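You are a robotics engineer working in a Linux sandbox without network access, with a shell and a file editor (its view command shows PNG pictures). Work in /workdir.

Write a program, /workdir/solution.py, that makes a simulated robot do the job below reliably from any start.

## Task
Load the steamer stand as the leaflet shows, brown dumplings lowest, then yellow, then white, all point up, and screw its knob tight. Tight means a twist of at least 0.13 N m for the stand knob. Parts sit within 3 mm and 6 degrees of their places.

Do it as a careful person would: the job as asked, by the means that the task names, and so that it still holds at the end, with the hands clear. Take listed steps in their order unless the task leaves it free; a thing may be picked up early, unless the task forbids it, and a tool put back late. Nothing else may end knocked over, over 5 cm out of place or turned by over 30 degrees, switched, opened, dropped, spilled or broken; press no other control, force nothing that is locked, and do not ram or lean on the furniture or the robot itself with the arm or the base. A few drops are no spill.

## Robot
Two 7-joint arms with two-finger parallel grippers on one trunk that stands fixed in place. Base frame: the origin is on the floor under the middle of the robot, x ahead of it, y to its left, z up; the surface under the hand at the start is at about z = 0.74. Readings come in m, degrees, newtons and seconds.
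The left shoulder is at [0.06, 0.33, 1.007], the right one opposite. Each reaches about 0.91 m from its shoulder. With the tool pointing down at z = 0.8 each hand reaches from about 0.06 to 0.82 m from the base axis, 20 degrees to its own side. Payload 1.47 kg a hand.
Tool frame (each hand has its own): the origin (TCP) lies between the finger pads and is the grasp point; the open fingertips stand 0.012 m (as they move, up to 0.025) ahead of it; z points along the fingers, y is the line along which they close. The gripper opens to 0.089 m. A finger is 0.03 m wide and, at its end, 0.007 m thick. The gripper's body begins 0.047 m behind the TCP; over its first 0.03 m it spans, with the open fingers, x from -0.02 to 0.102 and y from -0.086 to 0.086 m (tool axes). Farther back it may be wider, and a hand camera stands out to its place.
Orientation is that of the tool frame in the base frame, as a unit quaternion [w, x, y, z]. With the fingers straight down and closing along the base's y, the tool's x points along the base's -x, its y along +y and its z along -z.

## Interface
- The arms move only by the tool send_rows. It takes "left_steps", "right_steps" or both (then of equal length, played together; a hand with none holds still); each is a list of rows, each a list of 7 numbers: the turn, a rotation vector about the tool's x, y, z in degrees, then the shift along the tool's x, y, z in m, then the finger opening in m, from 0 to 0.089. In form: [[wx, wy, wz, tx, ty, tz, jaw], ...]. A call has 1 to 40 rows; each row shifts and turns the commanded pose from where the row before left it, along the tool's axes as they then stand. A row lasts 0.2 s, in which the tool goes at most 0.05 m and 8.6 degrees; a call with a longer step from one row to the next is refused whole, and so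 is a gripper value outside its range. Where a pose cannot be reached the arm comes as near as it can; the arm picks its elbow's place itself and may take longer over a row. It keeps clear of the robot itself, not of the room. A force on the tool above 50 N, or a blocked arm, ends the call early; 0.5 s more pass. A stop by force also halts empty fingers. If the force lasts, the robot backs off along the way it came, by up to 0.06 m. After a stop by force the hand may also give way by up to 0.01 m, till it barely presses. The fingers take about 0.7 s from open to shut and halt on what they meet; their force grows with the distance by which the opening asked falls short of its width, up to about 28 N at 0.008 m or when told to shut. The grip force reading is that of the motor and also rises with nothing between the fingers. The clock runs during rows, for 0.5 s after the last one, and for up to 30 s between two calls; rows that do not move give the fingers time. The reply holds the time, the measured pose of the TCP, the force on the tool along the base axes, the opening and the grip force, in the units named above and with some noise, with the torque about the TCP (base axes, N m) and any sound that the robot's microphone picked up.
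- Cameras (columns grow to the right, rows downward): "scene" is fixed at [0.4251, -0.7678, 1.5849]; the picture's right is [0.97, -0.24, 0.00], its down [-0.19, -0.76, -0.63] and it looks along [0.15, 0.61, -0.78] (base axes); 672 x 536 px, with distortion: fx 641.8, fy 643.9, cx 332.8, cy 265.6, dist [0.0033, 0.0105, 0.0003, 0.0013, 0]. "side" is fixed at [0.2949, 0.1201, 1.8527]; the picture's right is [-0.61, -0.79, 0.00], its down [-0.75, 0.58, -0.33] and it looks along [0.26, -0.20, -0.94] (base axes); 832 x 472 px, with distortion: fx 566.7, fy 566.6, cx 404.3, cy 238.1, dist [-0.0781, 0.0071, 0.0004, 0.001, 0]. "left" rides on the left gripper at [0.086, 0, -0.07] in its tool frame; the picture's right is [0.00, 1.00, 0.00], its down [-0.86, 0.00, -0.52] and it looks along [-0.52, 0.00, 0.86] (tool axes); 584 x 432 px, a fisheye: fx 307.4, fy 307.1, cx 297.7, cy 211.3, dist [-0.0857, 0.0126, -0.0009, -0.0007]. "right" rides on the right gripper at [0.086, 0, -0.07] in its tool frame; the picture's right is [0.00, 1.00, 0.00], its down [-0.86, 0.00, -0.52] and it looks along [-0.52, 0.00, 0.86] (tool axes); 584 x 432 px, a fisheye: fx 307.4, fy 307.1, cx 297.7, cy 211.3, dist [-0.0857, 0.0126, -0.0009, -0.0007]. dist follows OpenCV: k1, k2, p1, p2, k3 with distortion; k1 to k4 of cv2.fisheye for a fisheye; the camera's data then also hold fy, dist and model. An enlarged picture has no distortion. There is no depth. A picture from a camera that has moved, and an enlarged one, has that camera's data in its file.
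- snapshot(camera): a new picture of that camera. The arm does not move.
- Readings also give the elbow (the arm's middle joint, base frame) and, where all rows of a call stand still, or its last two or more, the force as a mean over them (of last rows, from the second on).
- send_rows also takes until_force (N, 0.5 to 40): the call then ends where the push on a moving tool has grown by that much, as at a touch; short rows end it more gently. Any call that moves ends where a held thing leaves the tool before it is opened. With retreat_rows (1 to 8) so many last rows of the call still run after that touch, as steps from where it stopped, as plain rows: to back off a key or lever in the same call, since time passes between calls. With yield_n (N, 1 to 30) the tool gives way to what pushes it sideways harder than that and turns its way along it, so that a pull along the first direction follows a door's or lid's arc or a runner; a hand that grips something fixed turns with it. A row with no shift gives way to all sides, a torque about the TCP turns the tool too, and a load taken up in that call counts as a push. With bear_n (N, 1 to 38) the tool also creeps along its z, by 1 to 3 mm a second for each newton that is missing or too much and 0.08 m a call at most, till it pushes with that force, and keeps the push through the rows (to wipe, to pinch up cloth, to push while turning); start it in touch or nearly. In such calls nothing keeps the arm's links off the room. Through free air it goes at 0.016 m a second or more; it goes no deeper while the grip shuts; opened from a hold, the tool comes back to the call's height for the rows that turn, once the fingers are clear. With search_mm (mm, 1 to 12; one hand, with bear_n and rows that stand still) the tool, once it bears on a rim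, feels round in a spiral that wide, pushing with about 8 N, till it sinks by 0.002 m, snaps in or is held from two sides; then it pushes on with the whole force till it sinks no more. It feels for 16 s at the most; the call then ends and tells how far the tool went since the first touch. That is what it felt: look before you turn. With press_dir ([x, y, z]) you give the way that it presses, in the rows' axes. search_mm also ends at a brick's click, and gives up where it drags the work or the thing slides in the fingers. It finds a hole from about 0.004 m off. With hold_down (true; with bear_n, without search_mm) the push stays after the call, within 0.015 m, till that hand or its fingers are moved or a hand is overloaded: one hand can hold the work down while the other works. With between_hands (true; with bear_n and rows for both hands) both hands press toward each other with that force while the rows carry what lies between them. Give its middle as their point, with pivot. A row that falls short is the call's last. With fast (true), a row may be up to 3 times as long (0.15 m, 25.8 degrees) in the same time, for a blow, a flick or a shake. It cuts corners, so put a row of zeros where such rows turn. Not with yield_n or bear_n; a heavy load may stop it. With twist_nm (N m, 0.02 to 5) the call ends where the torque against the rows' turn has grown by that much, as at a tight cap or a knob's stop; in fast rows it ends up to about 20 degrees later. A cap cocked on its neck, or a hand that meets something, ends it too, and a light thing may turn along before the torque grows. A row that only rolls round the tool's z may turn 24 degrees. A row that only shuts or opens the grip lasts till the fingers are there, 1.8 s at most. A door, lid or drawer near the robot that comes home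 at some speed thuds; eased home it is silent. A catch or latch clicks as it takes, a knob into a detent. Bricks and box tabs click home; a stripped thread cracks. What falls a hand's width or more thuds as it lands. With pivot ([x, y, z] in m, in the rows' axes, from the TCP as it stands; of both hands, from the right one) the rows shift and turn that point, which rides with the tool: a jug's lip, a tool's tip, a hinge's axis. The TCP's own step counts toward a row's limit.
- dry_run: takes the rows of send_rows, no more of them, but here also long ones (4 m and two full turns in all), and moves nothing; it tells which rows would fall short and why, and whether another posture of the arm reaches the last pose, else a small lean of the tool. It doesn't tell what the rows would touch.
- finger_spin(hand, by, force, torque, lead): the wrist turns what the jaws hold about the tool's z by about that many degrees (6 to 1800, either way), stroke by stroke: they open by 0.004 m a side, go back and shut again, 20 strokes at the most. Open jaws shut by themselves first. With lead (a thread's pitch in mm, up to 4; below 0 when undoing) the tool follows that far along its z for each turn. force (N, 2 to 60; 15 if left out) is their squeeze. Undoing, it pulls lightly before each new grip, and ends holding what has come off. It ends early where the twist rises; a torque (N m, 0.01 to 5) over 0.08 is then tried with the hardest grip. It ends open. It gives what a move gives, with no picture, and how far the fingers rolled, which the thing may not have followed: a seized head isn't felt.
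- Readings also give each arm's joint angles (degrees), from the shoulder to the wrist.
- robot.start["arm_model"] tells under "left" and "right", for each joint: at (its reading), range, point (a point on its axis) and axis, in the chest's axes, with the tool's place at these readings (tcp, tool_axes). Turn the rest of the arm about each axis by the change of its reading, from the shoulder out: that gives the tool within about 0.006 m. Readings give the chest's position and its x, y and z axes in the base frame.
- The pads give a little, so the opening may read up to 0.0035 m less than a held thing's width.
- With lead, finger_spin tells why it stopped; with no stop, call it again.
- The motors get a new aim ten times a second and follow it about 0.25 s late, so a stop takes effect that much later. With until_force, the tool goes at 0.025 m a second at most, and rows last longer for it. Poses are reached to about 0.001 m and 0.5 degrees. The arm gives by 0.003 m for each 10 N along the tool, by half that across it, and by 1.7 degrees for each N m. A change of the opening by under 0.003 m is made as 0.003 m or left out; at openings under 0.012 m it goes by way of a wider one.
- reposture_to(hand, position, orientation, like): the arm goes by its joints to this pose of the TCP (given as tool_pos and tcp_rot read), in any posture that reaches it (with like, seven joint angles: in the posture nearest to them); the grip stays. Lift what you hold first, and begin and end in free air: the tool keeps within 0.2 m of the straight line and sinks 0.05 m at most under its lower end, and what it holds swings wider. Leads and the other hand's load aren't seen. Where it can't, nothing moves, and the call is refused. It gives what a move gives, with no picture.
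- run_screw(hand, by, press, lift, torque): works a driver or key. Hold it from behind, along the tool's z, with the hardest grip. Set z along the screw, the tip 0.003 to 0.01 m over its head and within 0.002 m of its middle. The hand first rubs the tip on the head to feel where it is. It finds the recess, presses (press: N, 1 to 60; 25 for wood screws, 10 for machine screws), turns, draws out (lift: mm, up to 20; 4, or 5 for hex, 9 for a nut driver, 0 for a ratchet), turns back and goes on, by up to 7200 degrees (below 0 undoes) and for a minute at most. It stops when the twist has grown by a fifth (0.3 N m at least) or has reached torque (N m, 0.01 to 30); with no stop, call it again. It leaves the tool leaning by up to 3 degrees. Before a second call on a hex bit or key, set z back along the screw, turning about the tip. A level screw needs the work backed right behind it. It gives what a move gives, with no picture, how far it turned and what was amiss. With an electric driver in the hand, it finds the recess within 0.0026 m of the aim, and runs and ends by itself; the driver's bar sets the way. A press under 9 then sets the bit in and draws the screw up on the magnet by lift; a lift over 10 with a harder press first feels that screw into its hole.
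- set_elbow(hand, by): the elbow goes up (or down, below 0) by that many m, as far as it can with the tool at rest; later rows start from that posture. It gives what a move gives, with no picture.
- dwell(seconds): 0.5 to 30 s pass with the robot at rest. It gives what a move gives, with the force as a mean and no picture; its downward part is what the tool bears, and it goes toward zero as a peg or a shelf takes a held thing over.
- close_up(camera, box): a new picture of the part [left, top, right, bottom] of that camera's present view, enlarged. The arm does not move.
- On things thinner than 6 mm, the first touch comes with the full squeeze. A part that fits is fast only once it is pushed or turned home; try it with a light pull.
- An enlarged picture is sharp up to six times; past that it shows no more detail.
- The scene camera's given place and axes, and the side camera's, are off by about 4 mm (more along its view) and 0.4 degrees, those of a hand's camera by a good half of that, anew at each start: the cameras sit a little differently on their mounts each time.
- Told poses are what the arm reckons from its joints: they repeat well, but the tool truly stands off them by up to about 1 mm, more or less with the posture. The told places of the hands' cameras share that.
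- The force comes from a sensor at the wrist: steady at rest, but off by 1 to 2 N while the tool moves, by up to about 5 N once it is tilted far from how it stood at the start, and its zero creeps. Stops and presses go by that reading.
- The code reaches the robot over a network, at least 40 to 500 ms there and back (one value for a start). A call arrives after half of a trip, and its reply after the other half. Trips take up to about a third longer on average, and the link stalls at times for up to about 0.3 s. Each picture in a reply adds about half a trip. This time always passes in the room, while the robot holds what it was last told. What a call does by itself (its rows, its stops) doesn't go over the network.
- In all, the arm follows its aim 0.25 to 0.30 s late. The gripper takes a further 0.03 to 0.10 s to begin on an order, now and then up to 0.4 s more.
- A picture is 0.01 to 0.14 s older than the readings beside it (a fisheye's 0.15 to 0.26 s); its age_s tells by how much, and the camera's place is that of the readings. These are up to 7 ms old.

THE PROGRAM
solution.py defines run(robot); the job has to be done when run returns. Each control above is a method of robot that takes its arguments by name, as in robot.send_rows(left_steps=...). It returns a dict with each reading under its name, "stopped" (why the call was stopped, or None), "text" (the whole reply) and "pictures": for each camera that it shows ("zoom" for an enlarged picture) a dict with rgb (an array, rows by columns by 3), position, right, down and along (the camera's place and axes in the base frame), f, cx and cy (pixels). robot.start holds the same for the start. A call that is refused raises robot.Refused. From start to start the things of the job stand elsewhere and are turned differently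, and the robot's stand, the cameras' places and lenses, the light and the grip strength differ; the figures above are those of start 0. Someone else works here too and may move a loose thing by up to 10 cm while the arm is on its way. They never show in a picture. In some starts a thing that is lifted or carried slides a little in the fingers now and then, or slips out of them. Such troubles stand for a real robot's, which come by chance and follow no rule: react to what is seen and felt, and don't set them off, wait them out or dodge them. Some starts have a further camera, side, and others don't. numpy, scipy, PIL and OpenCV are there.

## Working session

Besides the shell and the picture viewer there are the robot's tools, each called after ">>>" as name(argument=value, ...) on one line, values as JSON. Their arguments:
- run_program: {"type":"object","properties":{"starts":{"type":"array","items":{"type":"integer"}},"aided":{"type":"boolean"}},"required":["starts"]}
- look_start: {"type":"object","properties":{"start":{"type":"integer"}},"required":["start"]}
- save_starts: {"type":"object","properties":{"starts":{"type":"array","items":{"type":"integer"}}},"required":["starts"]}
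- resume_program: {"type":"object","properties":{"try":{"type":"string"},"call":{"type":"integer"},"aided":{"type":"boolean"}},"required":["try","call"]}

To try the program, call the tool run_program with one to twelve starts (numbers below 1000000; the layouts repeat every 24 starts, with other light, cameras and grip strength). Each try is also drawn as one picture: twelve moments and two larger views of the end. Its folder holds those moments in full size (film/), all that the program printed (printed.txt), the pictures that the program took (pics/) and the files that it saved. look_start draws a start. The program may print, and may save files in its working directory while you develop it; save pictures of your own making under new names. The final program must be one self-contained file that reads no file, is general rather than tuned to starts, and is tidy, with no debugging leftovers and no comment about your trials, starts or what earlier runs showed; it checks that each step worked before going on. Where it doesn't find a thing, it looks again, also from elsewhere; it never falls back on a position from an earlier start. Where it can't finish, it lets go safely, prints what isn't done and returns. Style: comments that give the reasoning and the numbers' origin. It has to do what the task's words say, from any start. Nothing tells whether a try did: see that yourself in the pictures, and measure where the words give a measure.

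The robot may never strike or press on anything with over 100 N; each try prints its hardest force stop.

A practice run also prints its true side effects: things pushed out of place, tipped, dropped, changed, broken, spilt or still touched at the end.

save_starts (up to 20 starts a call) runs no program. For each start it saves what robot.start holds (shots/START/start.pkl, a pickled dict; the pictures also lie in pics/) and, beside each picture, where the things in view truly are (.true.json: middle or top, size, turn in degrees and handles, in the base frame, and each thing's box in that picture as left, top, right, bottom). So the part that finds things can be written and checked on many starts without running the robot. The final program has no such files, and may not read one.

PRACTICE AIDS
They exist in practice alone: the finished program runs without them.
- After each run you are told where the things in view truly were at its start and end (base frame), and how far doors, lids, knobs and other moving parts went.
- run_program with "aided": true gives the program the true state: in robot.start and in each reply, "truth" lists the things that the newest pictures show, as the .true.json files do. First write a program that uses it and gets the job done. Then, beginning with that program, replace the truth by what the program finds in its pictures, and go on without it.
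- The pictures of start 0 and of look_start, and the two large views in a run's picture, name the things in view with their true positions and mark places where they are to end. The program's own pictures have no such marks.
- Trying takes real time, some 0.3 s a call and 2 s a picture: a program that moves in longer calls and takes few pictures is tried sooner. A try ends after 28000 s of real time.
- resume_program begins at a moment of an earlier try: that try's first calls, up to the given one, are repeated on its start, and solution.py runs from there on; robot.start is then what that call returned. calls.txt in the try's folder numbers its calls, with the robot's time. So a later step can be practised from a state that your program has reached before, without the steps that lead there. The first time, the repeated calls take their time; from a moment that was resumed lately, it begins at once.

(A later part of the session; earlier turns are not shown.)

```bash
cd /workdir && wc -l src/*.py && cat build.sh
```

```text
  139 src/a_head.py
  147 src/b_view.py
  266 src/c_find.py
  190 src/d_arm.py
  165 src/d_scene.py
  513 src/e_job.py
 1420 total
#!/bin/sh
cd /workdir; cat src/a_head.py src/b_view.py src/c_find.py src/d_scene.py src/d_arm.py src/e_job.py > all.py
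if [ "$1" = dev ]; then cat all.py exp/log.py > solution.py; else grep -v '^ *self\.log(\|^ *log\.[a-z]* = ' all.py > solution.py; fi
[ -n "$2" ] && cat $2 >> solution.py
python3 -c "import ast;ast.parse(open('solution.py').read())"; wc -l solution.py
```

```bash
cd /workdir && cat src/a_head.py src/b_view.py
```

```text
"""Loads the steamer stand and screws its knob tight."""
from dataclasses import dataclass, field, replace
from functools import lru_cache
from itertools import islice, product

import cv2
import numpy as np
from scipy import ndimage
from scipy.optimize import least_squares
from scipy.spatial.distance import cdist
from scipy.spatial.transform import Rotation
from scipy.stats import siegelslopes

MM = 0.001
UP = np.array([0.0, 0.0, 1.0])
OPEN = 0.089

# Heights, measured in pictures and by touch; they belong to the table and the steamer.
TABLE, TRAY, RIM = 0.740, 0.744, 0.752      # the table, a tray's floor, a tray's rim
BOSS, ROD_TOP = 0.754, 0.899                # where the first plate rests, where the rod ends
STOREY = 0.044                              # a plate and a sleeve, 22 mm each
FACE = 0.012                                # a plate's face over its underside
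CUP_OUT, CUP_DEPTH = 0.0375, 0.0095         # a cup's distance from the rod, and its depth
KNOB_REST = 0.891                           # the knob's underside as it sits on the thread's start
HOVER = 0.045 * UP                          # from a grip to where the hand is clear of the parts
COLOURS = ("brown", "yellow", "white")
NAMES = {"plate": "plate", "sleeve": "sleeve", "knob": "knob", **{colour: colour + " dumpling" for colour in COLOURS}}


@dataclass
class Shape:
    profile: tuple  # the outline as (radius, height) in mm, from the underside up
    grip: float     # how far over the underside the pads' low corners go
    width: float    # the opening that is read while it is held
    jaw: float      # the opening to ask for
    tilts: tuple    # the angles at which it can come to rest, free or leaning on something
    sure: float     # the least score of a close look from above while it stands upright


# A dumpling is widest 6 mm over its underside and narrows from there on, so the pads have to
# reach below that. An opening of 29 mm holds it with 1 to 3 N, well under the 7 N that dent.
DUMPLING = Shape(((12, 0), (15.8, 6), (14.8, 14), (9, 21), (1, 31.5)), 0.0015, 0.0297, 0.029,
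                 (0, 30, 59, 80, 99, 115, 130, 150), 0.2)
SHAPES = {"plate": Shape(((65, 0), (65, 15), (8, 15), (8, 22)), 0.0135, 0.0156, 0, (0,), 0),    # held by its hub
          "sleeve": Shape(((8, 0), (8, 22)), 0.006, 0.0156, 0, (0, 90), 0.5),
          "knob": Shape(((14.7, 0), (14.7, 23), (12, 28)), 0.008, 0.030, 0, (0, 90, 180), 0.4),
          **dict.fromkeys(COLOURS, DUMPLING)}


def heading(degrees):
    """The level unit vector(s) at that angle from the base's x axis."""
    a = np.radians(degrees)
    return np.stack([np.cos(a), np.sin(a), 0 * a], -1)


def leaning(tilt, azimuth):
    """The unit vector that leans by tilt from the vertical toward azimuth."""
    return heading(azimuth) * np.sin(np.radians(tilt)) + UP * np.cos(np.radians(tilt))


def bearing(vector):
    return float(np.degrees(np.arctan2(vector[1], vector[0])))


def wrap(degrees, period=360):
    return (degrees + period / 2) % period - period / 2


def at_height(point, z):
    return np.array([point[0], point[1], z])


def apart(a, b):
    """Level distance between points."""
    return np.linalg.norm((np.asarray(a)[..., :2] - np.asarray(b)[..., :2]), axis=-1)


def turn(degrees):
    """The matrix of a rotation vector in degrees."""
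    return Rotation.from_rotvec(np.radians(degrees)).as_matrix()


def turn_between(start, end):
    """The rotation vector, in degrees and in start's axes, that leads to end."""
    return np.degrees(Rotation.from_matrix(start.T @ end).as_rotvec())


def upright(axis):
    """The least rotation that stands an axis upright."""
    return turn(tilt_of(axis) * heading(bearing(axis) - 90))


def tilt_of(axis):
    return float(np.degrees(np.arctan2(np.hypot(axis[0], axis[1]), axis[2])))


def tool_axes(azimuth, lean=45):
    """Fingers leaning from the vertical toward azimuth, closing level, the camera on top."""
    along = leaning(180 - lean, azimuth)
    across = heading(azimuth - 90)
    return np.column_stack([np.cross(across, along), across, along])


def finger_reach(gap):
    """How far the fingertips stand ahead of the TCP: they swing on 55 mm links, from
    12 mm when open to 25 mm when nearly shut."""
    return np.sqrt(0.055 ** 2 - ((gap - 0.018) / 2) ** 2) - 0.030


def corner_pose(point, azimuth, gap, lean=45):
    """The pose (TCP, axes) with the pads' low corners either side of point.

    Leaning 45 degrees, the hand reaches into a cup beside the rod and in among the
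    dumplings, and its camera looks straight down on what it holds.
    """
    axes = tool_axes(azimuth, lean)
    return point - axes @ (-0.015, 0, finger_reach(gap)), axes


def moved(pose, by):
    return pose[0] + by, pose[1]


def over(pose, floor, gap):
    """The pose, raised if need be till the fingertips are 1.2 mm over the height floor."""
    corners = np.array(list(product((-0.015, 0.015), (-gap / 2 - 0.008, gap / 2 + 0.008), [finger_reach(gap)])))
    return moved(pose, max(0, floor + 0.0012 - (pose[0] + corners @ pose[1].T)[:, 2].min()) * UP)


def hand_boxes(gap):
    """The hand as boxes (low corner, high corner) in the tool frame, measured in pictures."""
    g, z = gap / 2 / MM, finger_reach(gap) / MM
    boxes = [((-22, -55, -170), (28, 55, -47)),     # body
             ((-56, -25, -121), (-22, 25, -83)),    # block under the body
             ((77, -13, -100), (111, 13, -67))]     # camera
    for x, y0, y1, z0, z1 in ((15, g, g + 8, z - 13, z), (15, g, g + 14, z - 40, z - 13),
                              (20, g, g + 42, -65, z - 40)):
        boxes += [((-x, y0, z0), (x, y1, z1)), ((-x, -y1, z0), (x, -y0, z1))]
    return np.array(boxes) * MM


class View:
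    """A picture of a hand's camera, with that camera's pose in the base frame."""

    def __init__(self, picture, place, axes, aim=None):
        self.picture, self.place, self.axes, self.aim = picture, np.asarray(place), np.asarray(axes), aim
        self.rgb = picture["rgb"].astype(np.float32)
        self.free = np.ones(self.rgb.shape[:2], np.uint8)

    def pixels(self, points):
        x, y, z = np.moveaxis((points - self.place) @ self.axes, -1, 0)
        lens = self.picture
        if lens.get("model") == "fisheye":
            off = np.maximum(np.hypot(x, y), 1e-9)
            angle = np.arctan2(off, z)
            gain = angle * np.polyval(np.r_[lens["dist"][::-1], 1], angle ** 2) / off
        else:
            gain = 1 / np.maximum(z, 1e-3)
        return np.stack([lens["f"] * gain * x + lens["cx"],
                         lens.get("fy", lens["f"]) * gain * y + lens["cy"]], -1)

    def sample(self, points, image=None):
        """The colours (or another image's values) at a 2-D array of points."""
        where = self.pixels(points).astype(np.float32)
        return cv2.remap(self.rgb if image is None else image, where, None, cv2.INTER_LINEAR)

    def detail(self, point):
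        """Pixels per metre of a level plane at that point."""
        a, b, c = self.pixels(point + np.array([[0, 0, 0], [MM, 0, 0], [0, MM, 0]]))
        return np.sqrt(abs(np.linalg.det([b - a, c - a]))) / MM

    def slide(self, point, z):
        """Where the line of sight to a point meets the height z."""
        return self.place + (point - self.place) * (z - self.place[2]) / (point[..., 2:] - self.place[2])

    def hide_hand(self, tcp, axes, gap):
        """Marks the fingers and the body as telling nothing about the table."""
        corners = np.array(list(np.ndindex(2, 2, 2)))
        for low, high in np.delete(hand_boxes(gap), 2, 0):
            low[2] = max(low[2], -0.075)    # what lies farther back is out of sight
            if low[2] < high[2]:
                outline = self.pixels(tcp + (low + corners * (high - low)) @ axes.T)
                cv2.fillConvexPoly(self.free, cv2.convexHull(outline.astype(np.int32)), 0)
        margin = 2 * int(self.picture["f"] * 0.008) + 3
        self.free = cv2.erode(self.free, np.ones((margin, margin), np.uint8), borderValue=0)


def camera_axes(picture):
    return np.column_stack([picture["right"], picture["down"], picture["along"]])


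def fit_mount(view, gap):
    """The camera's true place in the tool frame (in which view is given), or None.

    The told place is some 2 mm off, too much for a 7 mm bore on a 6 mm rod. The black
    fingers stand at a known place, so the camera is shifted till their outline fits.
    """
    y, z = gap / 2 + 0.0005, finger_reach(gap)
    edges = [((-0.0158, y, z - 0.034), (-0.0158, y, z - 0.002), 20),    # the pad's lower edge
             ((-0.0138, y, z), (0.0112, y, z), 20),                     # its front edge
             ((0.0142, y + 0.003, z), (0.0142, y + 0.006, z), 6)]       # the finger's tip
    points, ways = [], []
    for side in (-1, 1):
        for a, b, count in edges:
            line = np.linspace(a, b, count) * (1, side, 1)
            points += list(line)
            ways += [side * (line[1] - line[0])] * count
    points, ways = np.array(points), np.array(ways)
    grey = cv2.GaussianBlur(view.rgb.mean(2), (0, 0), 0.7)
    shift = np.zeros(3)
    for reach in (14, 6, 3):    # pixels, of which a millimetre has about three
        seen = view.pixels(points - shift * MM)
        way = view.pixels(points - shift * MM + 0.1 * ways) - seen
        out = way[:, ::-1] * (1, -1) / np.linalg.norm(way, axis=1, keepdims=True)
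        steps = np.arange(-reach, reach, 0.25)
        across = (seen[:, None] + steps[:, None] * out[:, None]).astype(np.float32)
        rise = np.gradient(cv2.remap(grey, across, None, cv2.INTER_LINEAR), axis=1)
        found = seen + steps[rise.argmax(1), None] * out
        fit = least_squares(lambda s: ((view.pixels(points - s * MM) - found) * out).sum(1),
                            shift, loss="cauchy", f_scale=reach / 8)
        shift = fit.x
    return view.place + shift * MM if np.mean(abs(fit.fun) < 1) > 0.75 else None


class Patch:
    """A square of a level plane, redrawn from a view as if seen from straight above."""

    def __init__(self, view, middle, half, scale=None):
        self.view, self.middle = view, np.asarray(middle, float)
        self.scale = scale or view.detail(self.middle)
        self.half = int(half * self.scale)
        rows, cols = np.mgrid[:2 * self.half + 1, :2 * self.half + 1]
        self.points = self.point(cols, rows)
        shrink = view.detail(self.middle) / self.scale
        self.rgb = view.sample(self.points, cv2.GaussianBlur(view.rgb, (0, 0), max(0.3, shrink / 2 - 0.2)))
        self.free = cv2.erode(view.sample(self.points, view.free), np.ones((5, 5), np.uint8)).astype(np.float32)
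        # Shadows and glints make contrast and its sign worthless here, so an edge counts
        # by its direction alone (doubled, as a complex number) once it is above the grain.
        smooth = cv2.GaussianBlur(self.rgb, (0, 0), 1.0)
        slope = np.gradient(smooth, axis=1) + 1j * np.gradient(smooth, axis=0)
        power = (abs(slope) ** 2).sum(2)
        grain = np.percentile(power[self.free > 0], 30) if self.free.any() else 1
        self.edges = self.free * (slope ** 2).sum(2) / (power + 12 * grain + 0.1)

    def point(self, col, row):
        col, row = np.asarray(col, float), np.asarray(row, float)
        return self.middle + np.stack([col - self.half, row - self.half, 0 * col], -1) / self.scale

    def band(self, inner, outer):
        """Weights of a ring-shaped filter, and the angle of each of its pixels."""
        n = int(outer * self.scale) + 2
        offset = (np.arange(-n, n + 1) + 1j * np.arange(-n, n + 1)[:, None])
        off = abs(offset)
        weight = np.clip(np.minimum(off - inner * self.scale, outer * self.scale - off) + 1, 0, 1)
        return weight / weight.sum(), np.angle(offset)

    def gather(self, image, kernel):
        return cv2.filter2D(np.float32(image), -1, np.float32(kernel), borderType=cv2.BORDER_CONSTANT)

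    def agreement(self, weight, angle, strict):
        """For each pixel, how far the edges under a filter face the way of its angles.
        Straight edges, which touch any outline somewhere, count against it by strict."""
        total = (self.gather(self.edges.real, weight * np.cos(2 * angle))
                 + self.gather(self.edges.imag, weight * np.sin(2 * angle)))
        return total - strict * np.hypot(self.gather(self.edges.real, weight), self.gather(self.edges.imag, weight))

    def roundness(self, inner, outer=None, least=0.6, strict=0):
        """For each pixel, the share of a ring round it that is edges running along the ring."""
        weight, angle = self.band(inner, outer or inner)
        return self.agreement(weight, angle, strict) / np.maximum(self.gather(self.free, weight), least)

    def peaks(self, score, least, spacing):
        """The local maxima of a score as (point, score), best first."""
        top = ndimage.maximum_filter(score, 2 * int(spacing * self.scale) + 1)
        rows, cols = np.nonzero((score == top) & (score > least))
        found = []
        for row, col in zip(rows, cols):
            near = np.s_[max(row - 2, 0):row + 3, max(col - 2, 0):col + 3]
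            weight = np.maximum(score[near] - 0.8 * score[row, col], 0)
            found.append((np.tensordot(weight, self.points[near], 2) / weight.sum(), score[row, col]))
        return sorted(found, key=lambda peak: -peak[1])

    def best(self, score, within):
        """The highest peak of a score near the patch's middle, as (point, score)."""
        peaks = self.peaks(score, 0, MM)
        return next((peak for peak in peaks if apart(peak[0], self.middle) < within), (self.middle, 0))
```

```bash
cd /workdir && cat src/c_find.py
```

```text
@dataclass(eq=False)
class Part:
    kind: str
    foot: np.ndarray        # the middle of its underside
    score: float = 1.0      # how surely it was seen
    axis: np.ndarray = field(default_factory=UP.copy)
    cup: float = 0.0        # of a plate: the bearing of one of its cups

    @property
    def shape(self):
        return SHAPES[self.kind]

    @property
    def radius(self):
        return max(self.shape.profile)[0] * MM

    @property
    def middle(self):
        return self.foot + self.shape.profile[-1][1] / 2 * MM * self.axis

    def rings(self, profile=None):
        """Points on the circles of its outline, or on others given as (radius, height) in mm."""
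        radius, height = np.transpose(profile or self.shape.profile)[..., None, None] * MM
        return self.foot + (radius * heading(np.arange(0, 360, 10)) + height * UP) @ upright(self.axis)


def resting(kind, place, axis=UP):
    """A part with its middle over place and its lowest point at that height."""
    part = Part(kind, np.zeros(3), axis=axis)
    return replace(part, foot=place - at_height(part.middle, part.rings()[..., 2].min()))


# A plate's twelve steam holes lie in three diamonds between the cups; as complex numbers,
# for a cup in the direction 0 (radii and angles measured in pictures from above).
HOLES = np.array([radius * MM * np.exp(1j * np.radians(group + side))
                  for group in (60, 180, 300) for radius, side in ((34, 0), (56, 0), (46, -9), (46, 9))])


def find_holes(patch):
    """The dark dots of a steam hole's size, 4.5 mm, as complex numbers."""
    grey = patch.rgb.mean(2)
    inside = patch.gather(grey, patch.band(0, 1.3 * MM)[0])
    around = patch.gather(grey, patch.band(3.2 * MM, 3.6 * MM)[0])
    score = patch.roundness(2.25 * MM, least=0.9) * (inside < 0.92 * around)
    return np.array([complex(*point[:2]) for point, _ in patch.peaks(score, 0.4, 2 * MM)[:200]])


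def fit_plate(patch, middle, pose, seen, model):
    """A plate's place and lean from the perspective of its holes."""
    pixels = patch.view.pixels(np.column_stack([seen.real, seen.imag, np.full(len(seen), patch.middle[2])]))
    holes = np.column_stack([model.real, model.imag, np.zeros(len(model))])

    def misfit(p):    # few holes tell little about the lean, which is then taken as level
        points = p[:3] * MM + holes @ (turn([*p[3:5], 0]) @ turn(UP * p[5])).T
        return np.r_[(patch.view.pixels(points) - pixels).ravel(), 0.1 * p[3:5]]

    p = least_squares(misfit, [middle.real / MM, middle.imag / MM, patch.middle[2] / MM, 0, 0,
                               np.degrees(np.angle(pose))], loss="soft_l1").x
    axis = turn([*p[3:5], 0])[:, 2]
    return Part("plate", p[:3] * MM - FACE * axis, len(seen) / 12, axis, p[5])


def find_plates(patch, slack=1.5 * MM):
    """The plates whose faces lie about in the patch's plane. Their shiny outlines mislead,
    so they are found by the pattern of their holes."""
    dots, plates = find_holes(patch), []
    while len(dots) >= 6:
        span = dots[None, :] - dots[:, None]
        best = (0,)
        for inner, outer in zip(*np.nonzero(abs(abs(span) - 22 * MM) < 2 * MM)):
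            pose = span[inner, outer] / (HOLES[1] - HOLES[0])
            pose /= abs(pose)
            middle = (dots[inner] + dots[outer] - pose * (HOLES[0] + HOLES[1])) / 2
            for reach in (5 * slack, 2 * slack, slack):
                off = abs(middle + pose * HOLES[:, None] - dots)
                hits = off.min(1) < reach
                seen, model = dots[off.argmin(1)[hits]], HOLES[hits]
                if len(seen) < 5:
                    break
                pose = np.vdot(model - model.mean(), seen) / np.sum(abs(model - model.mean()) ** 2)
                middle = seen.mean() - pose * model.mean()
            if len(seen) > best[0] and abs(abs(pose) - 1) < 0.06:
                best = (len(seen), middle, pose, seen, model)
        if best[0] < 6:
            break
        _, middle, pose, seen, model = best
        plates.append(fit_plate(patch, middle, pose, seen, model))
        dots = dots[abs(dots - middle) > 0.062]
    return plates


def tint(rgb):
    """Logarithms of red over green and of green over blue, which shade hardly changes."""
    red, green, blue = np.log(np.moveaxis(rgb, -1, 0) + 5)
    return red - green, green - blue


def ring_of(middle, inner, outer):
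    return middle + np.linspace(inner, outer, 12)[:, None, None] * heading(np.arange(0, 360, 7.5))


def likeness(patch, part):
    """For each pixel: how well the patch's edges fit a drawing of the part that is shifted
    as far as that pixel lies from the middle, and how much of the drawing is in sight."""
    half = int(0.032 * patch.scale)
    drawing = np.zeros((2 * half + 1, 2 * half + 1), np.uint8)

    def fill(points, shade):
        flat = patch.view.slide(points.reshape(-1, 3), patch.middle[2]) - patch.middle
        corners = np.int32(np.round((flat[:, :2] * patch.scale + half) * 16))    # in 16ths of a pixel
        cv2.fillConvexPoly(drawing, cv2.convexHull(corners), shade, cv2.LINE_8, 4)

    rings = part.rings()
    for k in range(len(rings) - 1):
        fill(rings[k:k + 2], 120)
    end = -1 if (patch.view.place - part.middle) @ part.axis > 0 else 0    # the end that shows
    fill(rings[end], 200)
    if part.kind == "sleeve" or (part.kind == "knob" and end == 0):
        fill(part.rings([(4.2, part.shape.profile[end][1])]), 80)    # the bore
    smooth = cv2.GaussianBlur(np.float32(drawing), (0, 0), max(0.35 * MM * patch.scale, 0.6))
    slope = np.gradient(smooth, axis=1) + 1j * np.gradient(smooth, axis=0)
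    weight = abs(slope) / abs(slope).sum()
    return patch.agreement(weight, np.angle(slope), strict=0.5), patch.gather(patch.free, weight)


def match(patches, guess, within, least=0.7):
    """The places near guess at which such a part shows in these patches of one plane, as
    parts, the likeliest first. Less than least of a whole drawing in sight lowers the score."""
    fit, shown = np.sum([likeness(patch, guess) for patch in patches], 0)
    middle = patches[0].middle
    return [replace(guess, foot=guess.foot + place - middle, score=score)
            for place, score in patches[0].peaks(fit / np.maximum(shown, least), 0, 0.004)
            if abs(place - middle).max() < within]


def kinds_for(views, part):
    """The kinds of a part's shape that its colour allows.

    Under many lights, white and steel have both tints within 0.2 of 0, yellow has 0.72 and
    more of green over blue, brown 0.2 and more of red over green, and the trays and the mat
    have less red than green. A warm light on white is told from brown by its brightness.
    """
    disc, found = ring_of(part.middle, 2 * MM, 0.75 * part.radius), []
    for view in views:
        shown = view.sample(disc, view.free) > 0
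        if shown.mean() > 0.5:
            rgb, usual = view.sample(disc)[shown], np.percentile(view.rgb[::8, ::8].mean(2), 60)
            found.append([*tint(np.median(rgb, 0)), *np.percentile(rgb.mean(1), (30, 80)) / usual])
    if not found:
        return []
    red, yellow, dull, light = np.median(found, 0)
    pale = light - 2.5 * red > 0.7
    log.colours = red, yellow, dull, light
    allowed = {"yellow": yellow > 0.58 and red > -0.05,
               "brown": yellow <= 0.58 and red > 0.13 and not pale,
               "white": -0.14 < yellow < 0.32 and -0.17 < red < 0.28 and pale,
               "sleeve": light > 1,    # it mirrors whatever is near
               "knob": abs(yellow) < 0.3 and -0.17 < red < 0.3 and dull < 0.9}
    return [kind for kind in allowed if allowed[kind] and SHAPES[kind] is part.shape]


def find_rod(view, near, within):
    """The middle of the rod's tip, and how well it shows. Its turned face glints as a star of
    edges that run outward; 1.7 mm lower, under the chamfer, the rod has its full 6 mm."""
    face, shank = (Patch(view, near - depth * UP, within + 0.006, 7000) for depth in (0, 1.7 * MM))
    star = -face.roundness(0.5 * MM, 1.6 * MM, strict=-0.5)
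    return face.best((star + shank.roundness(3 * MM)) / 2, within)


def with_lean(view, dumpling):
    """A dumpling that was taken to be upright, with the lean that its point shows; None if no
    point shows. Its outline from above is its widest band, 6 mm over the underside and
    25.5 mm under the point. Seen from the point, where the pleats meet, its shading changes
    in the sharpest steps; the soft edges of shadows are filtered out first."""
    band = dumpling.foot + 0.006 * dumpling.axis
    patch = Patch(view, band, 0.024, 5000)
    grey = np.log(cv2.GaussianBlur(patch.rgb.mean(2), (0, 0), 0.8) + 10)
    grey -= cv2.GaussianBlur(grey, (0, 0), 4)
    body = np.float32(apart(patch.points, band) < 0.0135) * patch.free
    steps = np.arange(-12, 12, 0.4) * MM
    tries = np.stack(np.meshgrid(steps, steps), -1).reshape(-1, 1, 2)
    total, count = 0, 0
    for radius in np.arange(2.5, 11, 0.5) * MM:
        where = np.float32((tries + radius * heading(np.arange(0, 365, 5))[:, :2]) * patch.scale + patch.half)
        inside = cv2.remap(body, where, None, cv2.INTER_LINEAR)
        inside = inside[:, 1:] * inside[:, :-1]
        total += inside * np.clip(np.diff(cv2.remap(grey, where, None, cv2.INTER_LINEAR), axis=1), -0.03, 0.03)
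        count += inside
    sharp = ((total / (count + 4)) ** 2).sum(1)
    log.clear = sharp.max() / np.percentile(sharp, 90)
    if sharp.max() < 1.7 * np.percentile(sharp, 90):
        return None
    axis = view.slide(band + np.r_[tries[sharp.argmax(), 0], 0], band[2] + 0.0255) - band
    axis /= np.linalg.norm(axis)
    return replace(dumpling, foot=band - 0.006 * axis, axis=axis)


def find_near(view, part, within):
    """The part as a close view shows it, about upright and near its supposed place, or None."""
    if part.kind == "plate":
        found = find_plates(Patch(view, part.foot + FACE * part.axis, within + 0.065, 2200))
        return next((plate for plate in found if apart(plate.foot, part.foot) < within), None)
    for seen in match([Patch(view, part.middle, within + 0.026, 3000)], part, within, least=0.6)[:3]:
        if seen.score > 0.17 and part.kind in kinds_for([view], seen):
            return with_lean(view, seen) if part.shape is DUMPLING else seen
    return None


def find_pose(views, part, floors):
    """The part, standing or toppled on one of these heights, as it best fits views from
    several sides, or None. From above alone, a toppled dumpling is as round as an upright one."""
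    patches = [Patch(view, at_height(part.middle, floors[0] + 0.013), 0.05, 1800) for view in views]
    guesses = [resting(part.kind, at_height(part.middle, floor), leaning(tilt, azimuth)) for floor in floors
               for tilt in part.shape.tilts for azimuth in range(0, 360, 12 if tilt % 180 else 360)]
    found = [seen for guess in guesses for seen in match(patches, guess, 0.022, least=1.4)[:1]
             if seen.score > 0.22 and part.kind in kinds_for(views, seen)]
    return max(found, key=lambda seen: seen.score, default=None)


def chart(views, z, test, bridge=1):
    """The points of a level grid over the table that pass a colour test in nearly all views
    of them, as one array for each large connected region. What stands higher drops out,
    since each view throws it onto another place."""
    grid = np.stack(np.meshgrid(np.arange(0.35, 1.1, 0.002), np.arange(-0.7, 0.7, 0.002), z), -1)[:, :, 0]
    seen = [view.sample(grid, view.free) > 0 for view in views]
    votes = [free & test(view.sample(grid, cv2.blur(view.rgb, (3, 3)))) for view, free in zip(views, seen)]
    passed = ndimage.binary_opening(sum(votes) > 0.7 * sum(seen), iterations=2)
    regions, count = ndimage.label(ndimage.binary_dilation(passed, iterations=bridge))
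    regions = [grid[passed & (regions == k + 1)] for k in range(count)]
    return [region for region in regions if len(region) > 4000]


def find_trays(views):
    """The corners of each tray's rim."""
    def blue_or_green(rgb):
        red, yellow = tint(rgb)
        return (red + yellow < -0.18) | (red < -0.18)
    return [cv2.boxPoints(cv2.minAreaRect(np.float32(region[:, :2])))
            for region in chart(views, RIM, blue_or_green, bridge=15)]


def find_table(views):
    """The corners (low, high) of the wood that was seen."""
    def wood(rgb):
        red, yellow = tint(rgb)
        return (red > 0.17) & (yellow < 0.7)
    return np.percentile(max(chart(views, TABLE, wood, bridge=15), key=len)[:, :2], (0.2, 99.8), axis=0)


def find_leaflet(views):
    """The ends (right, left) of the leaflet's front foot, or None."""
    def paper(rgb):
        red, yellow = tint(rgb)
        return (abs(red) < 0.17) & (abs(yellow - 0.08) < 0.2)
    def behind(region):
        return np.sum((region[:, 0] > 0.75) & (abs(region[:, 1]) < 0.35))
    region = max(chart(views, TABLE, paper), key=behind, default=None)
    if region is None or behind(region) < 2000:
        return None
    y = np.unique(region[:, 1])
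    x = ndimage.minimum(region[:, 0], np.searchsorted(y, region[:, 1]), np.arange(len(y)))
    slope, offset = siegelslopes(x, y)
    straight = y[abs(x - offset - slope * y) < 0.008]
    return np.array([[offset + slope * end, end, TABLE] for end in (straight.min(), straight.max())])
```

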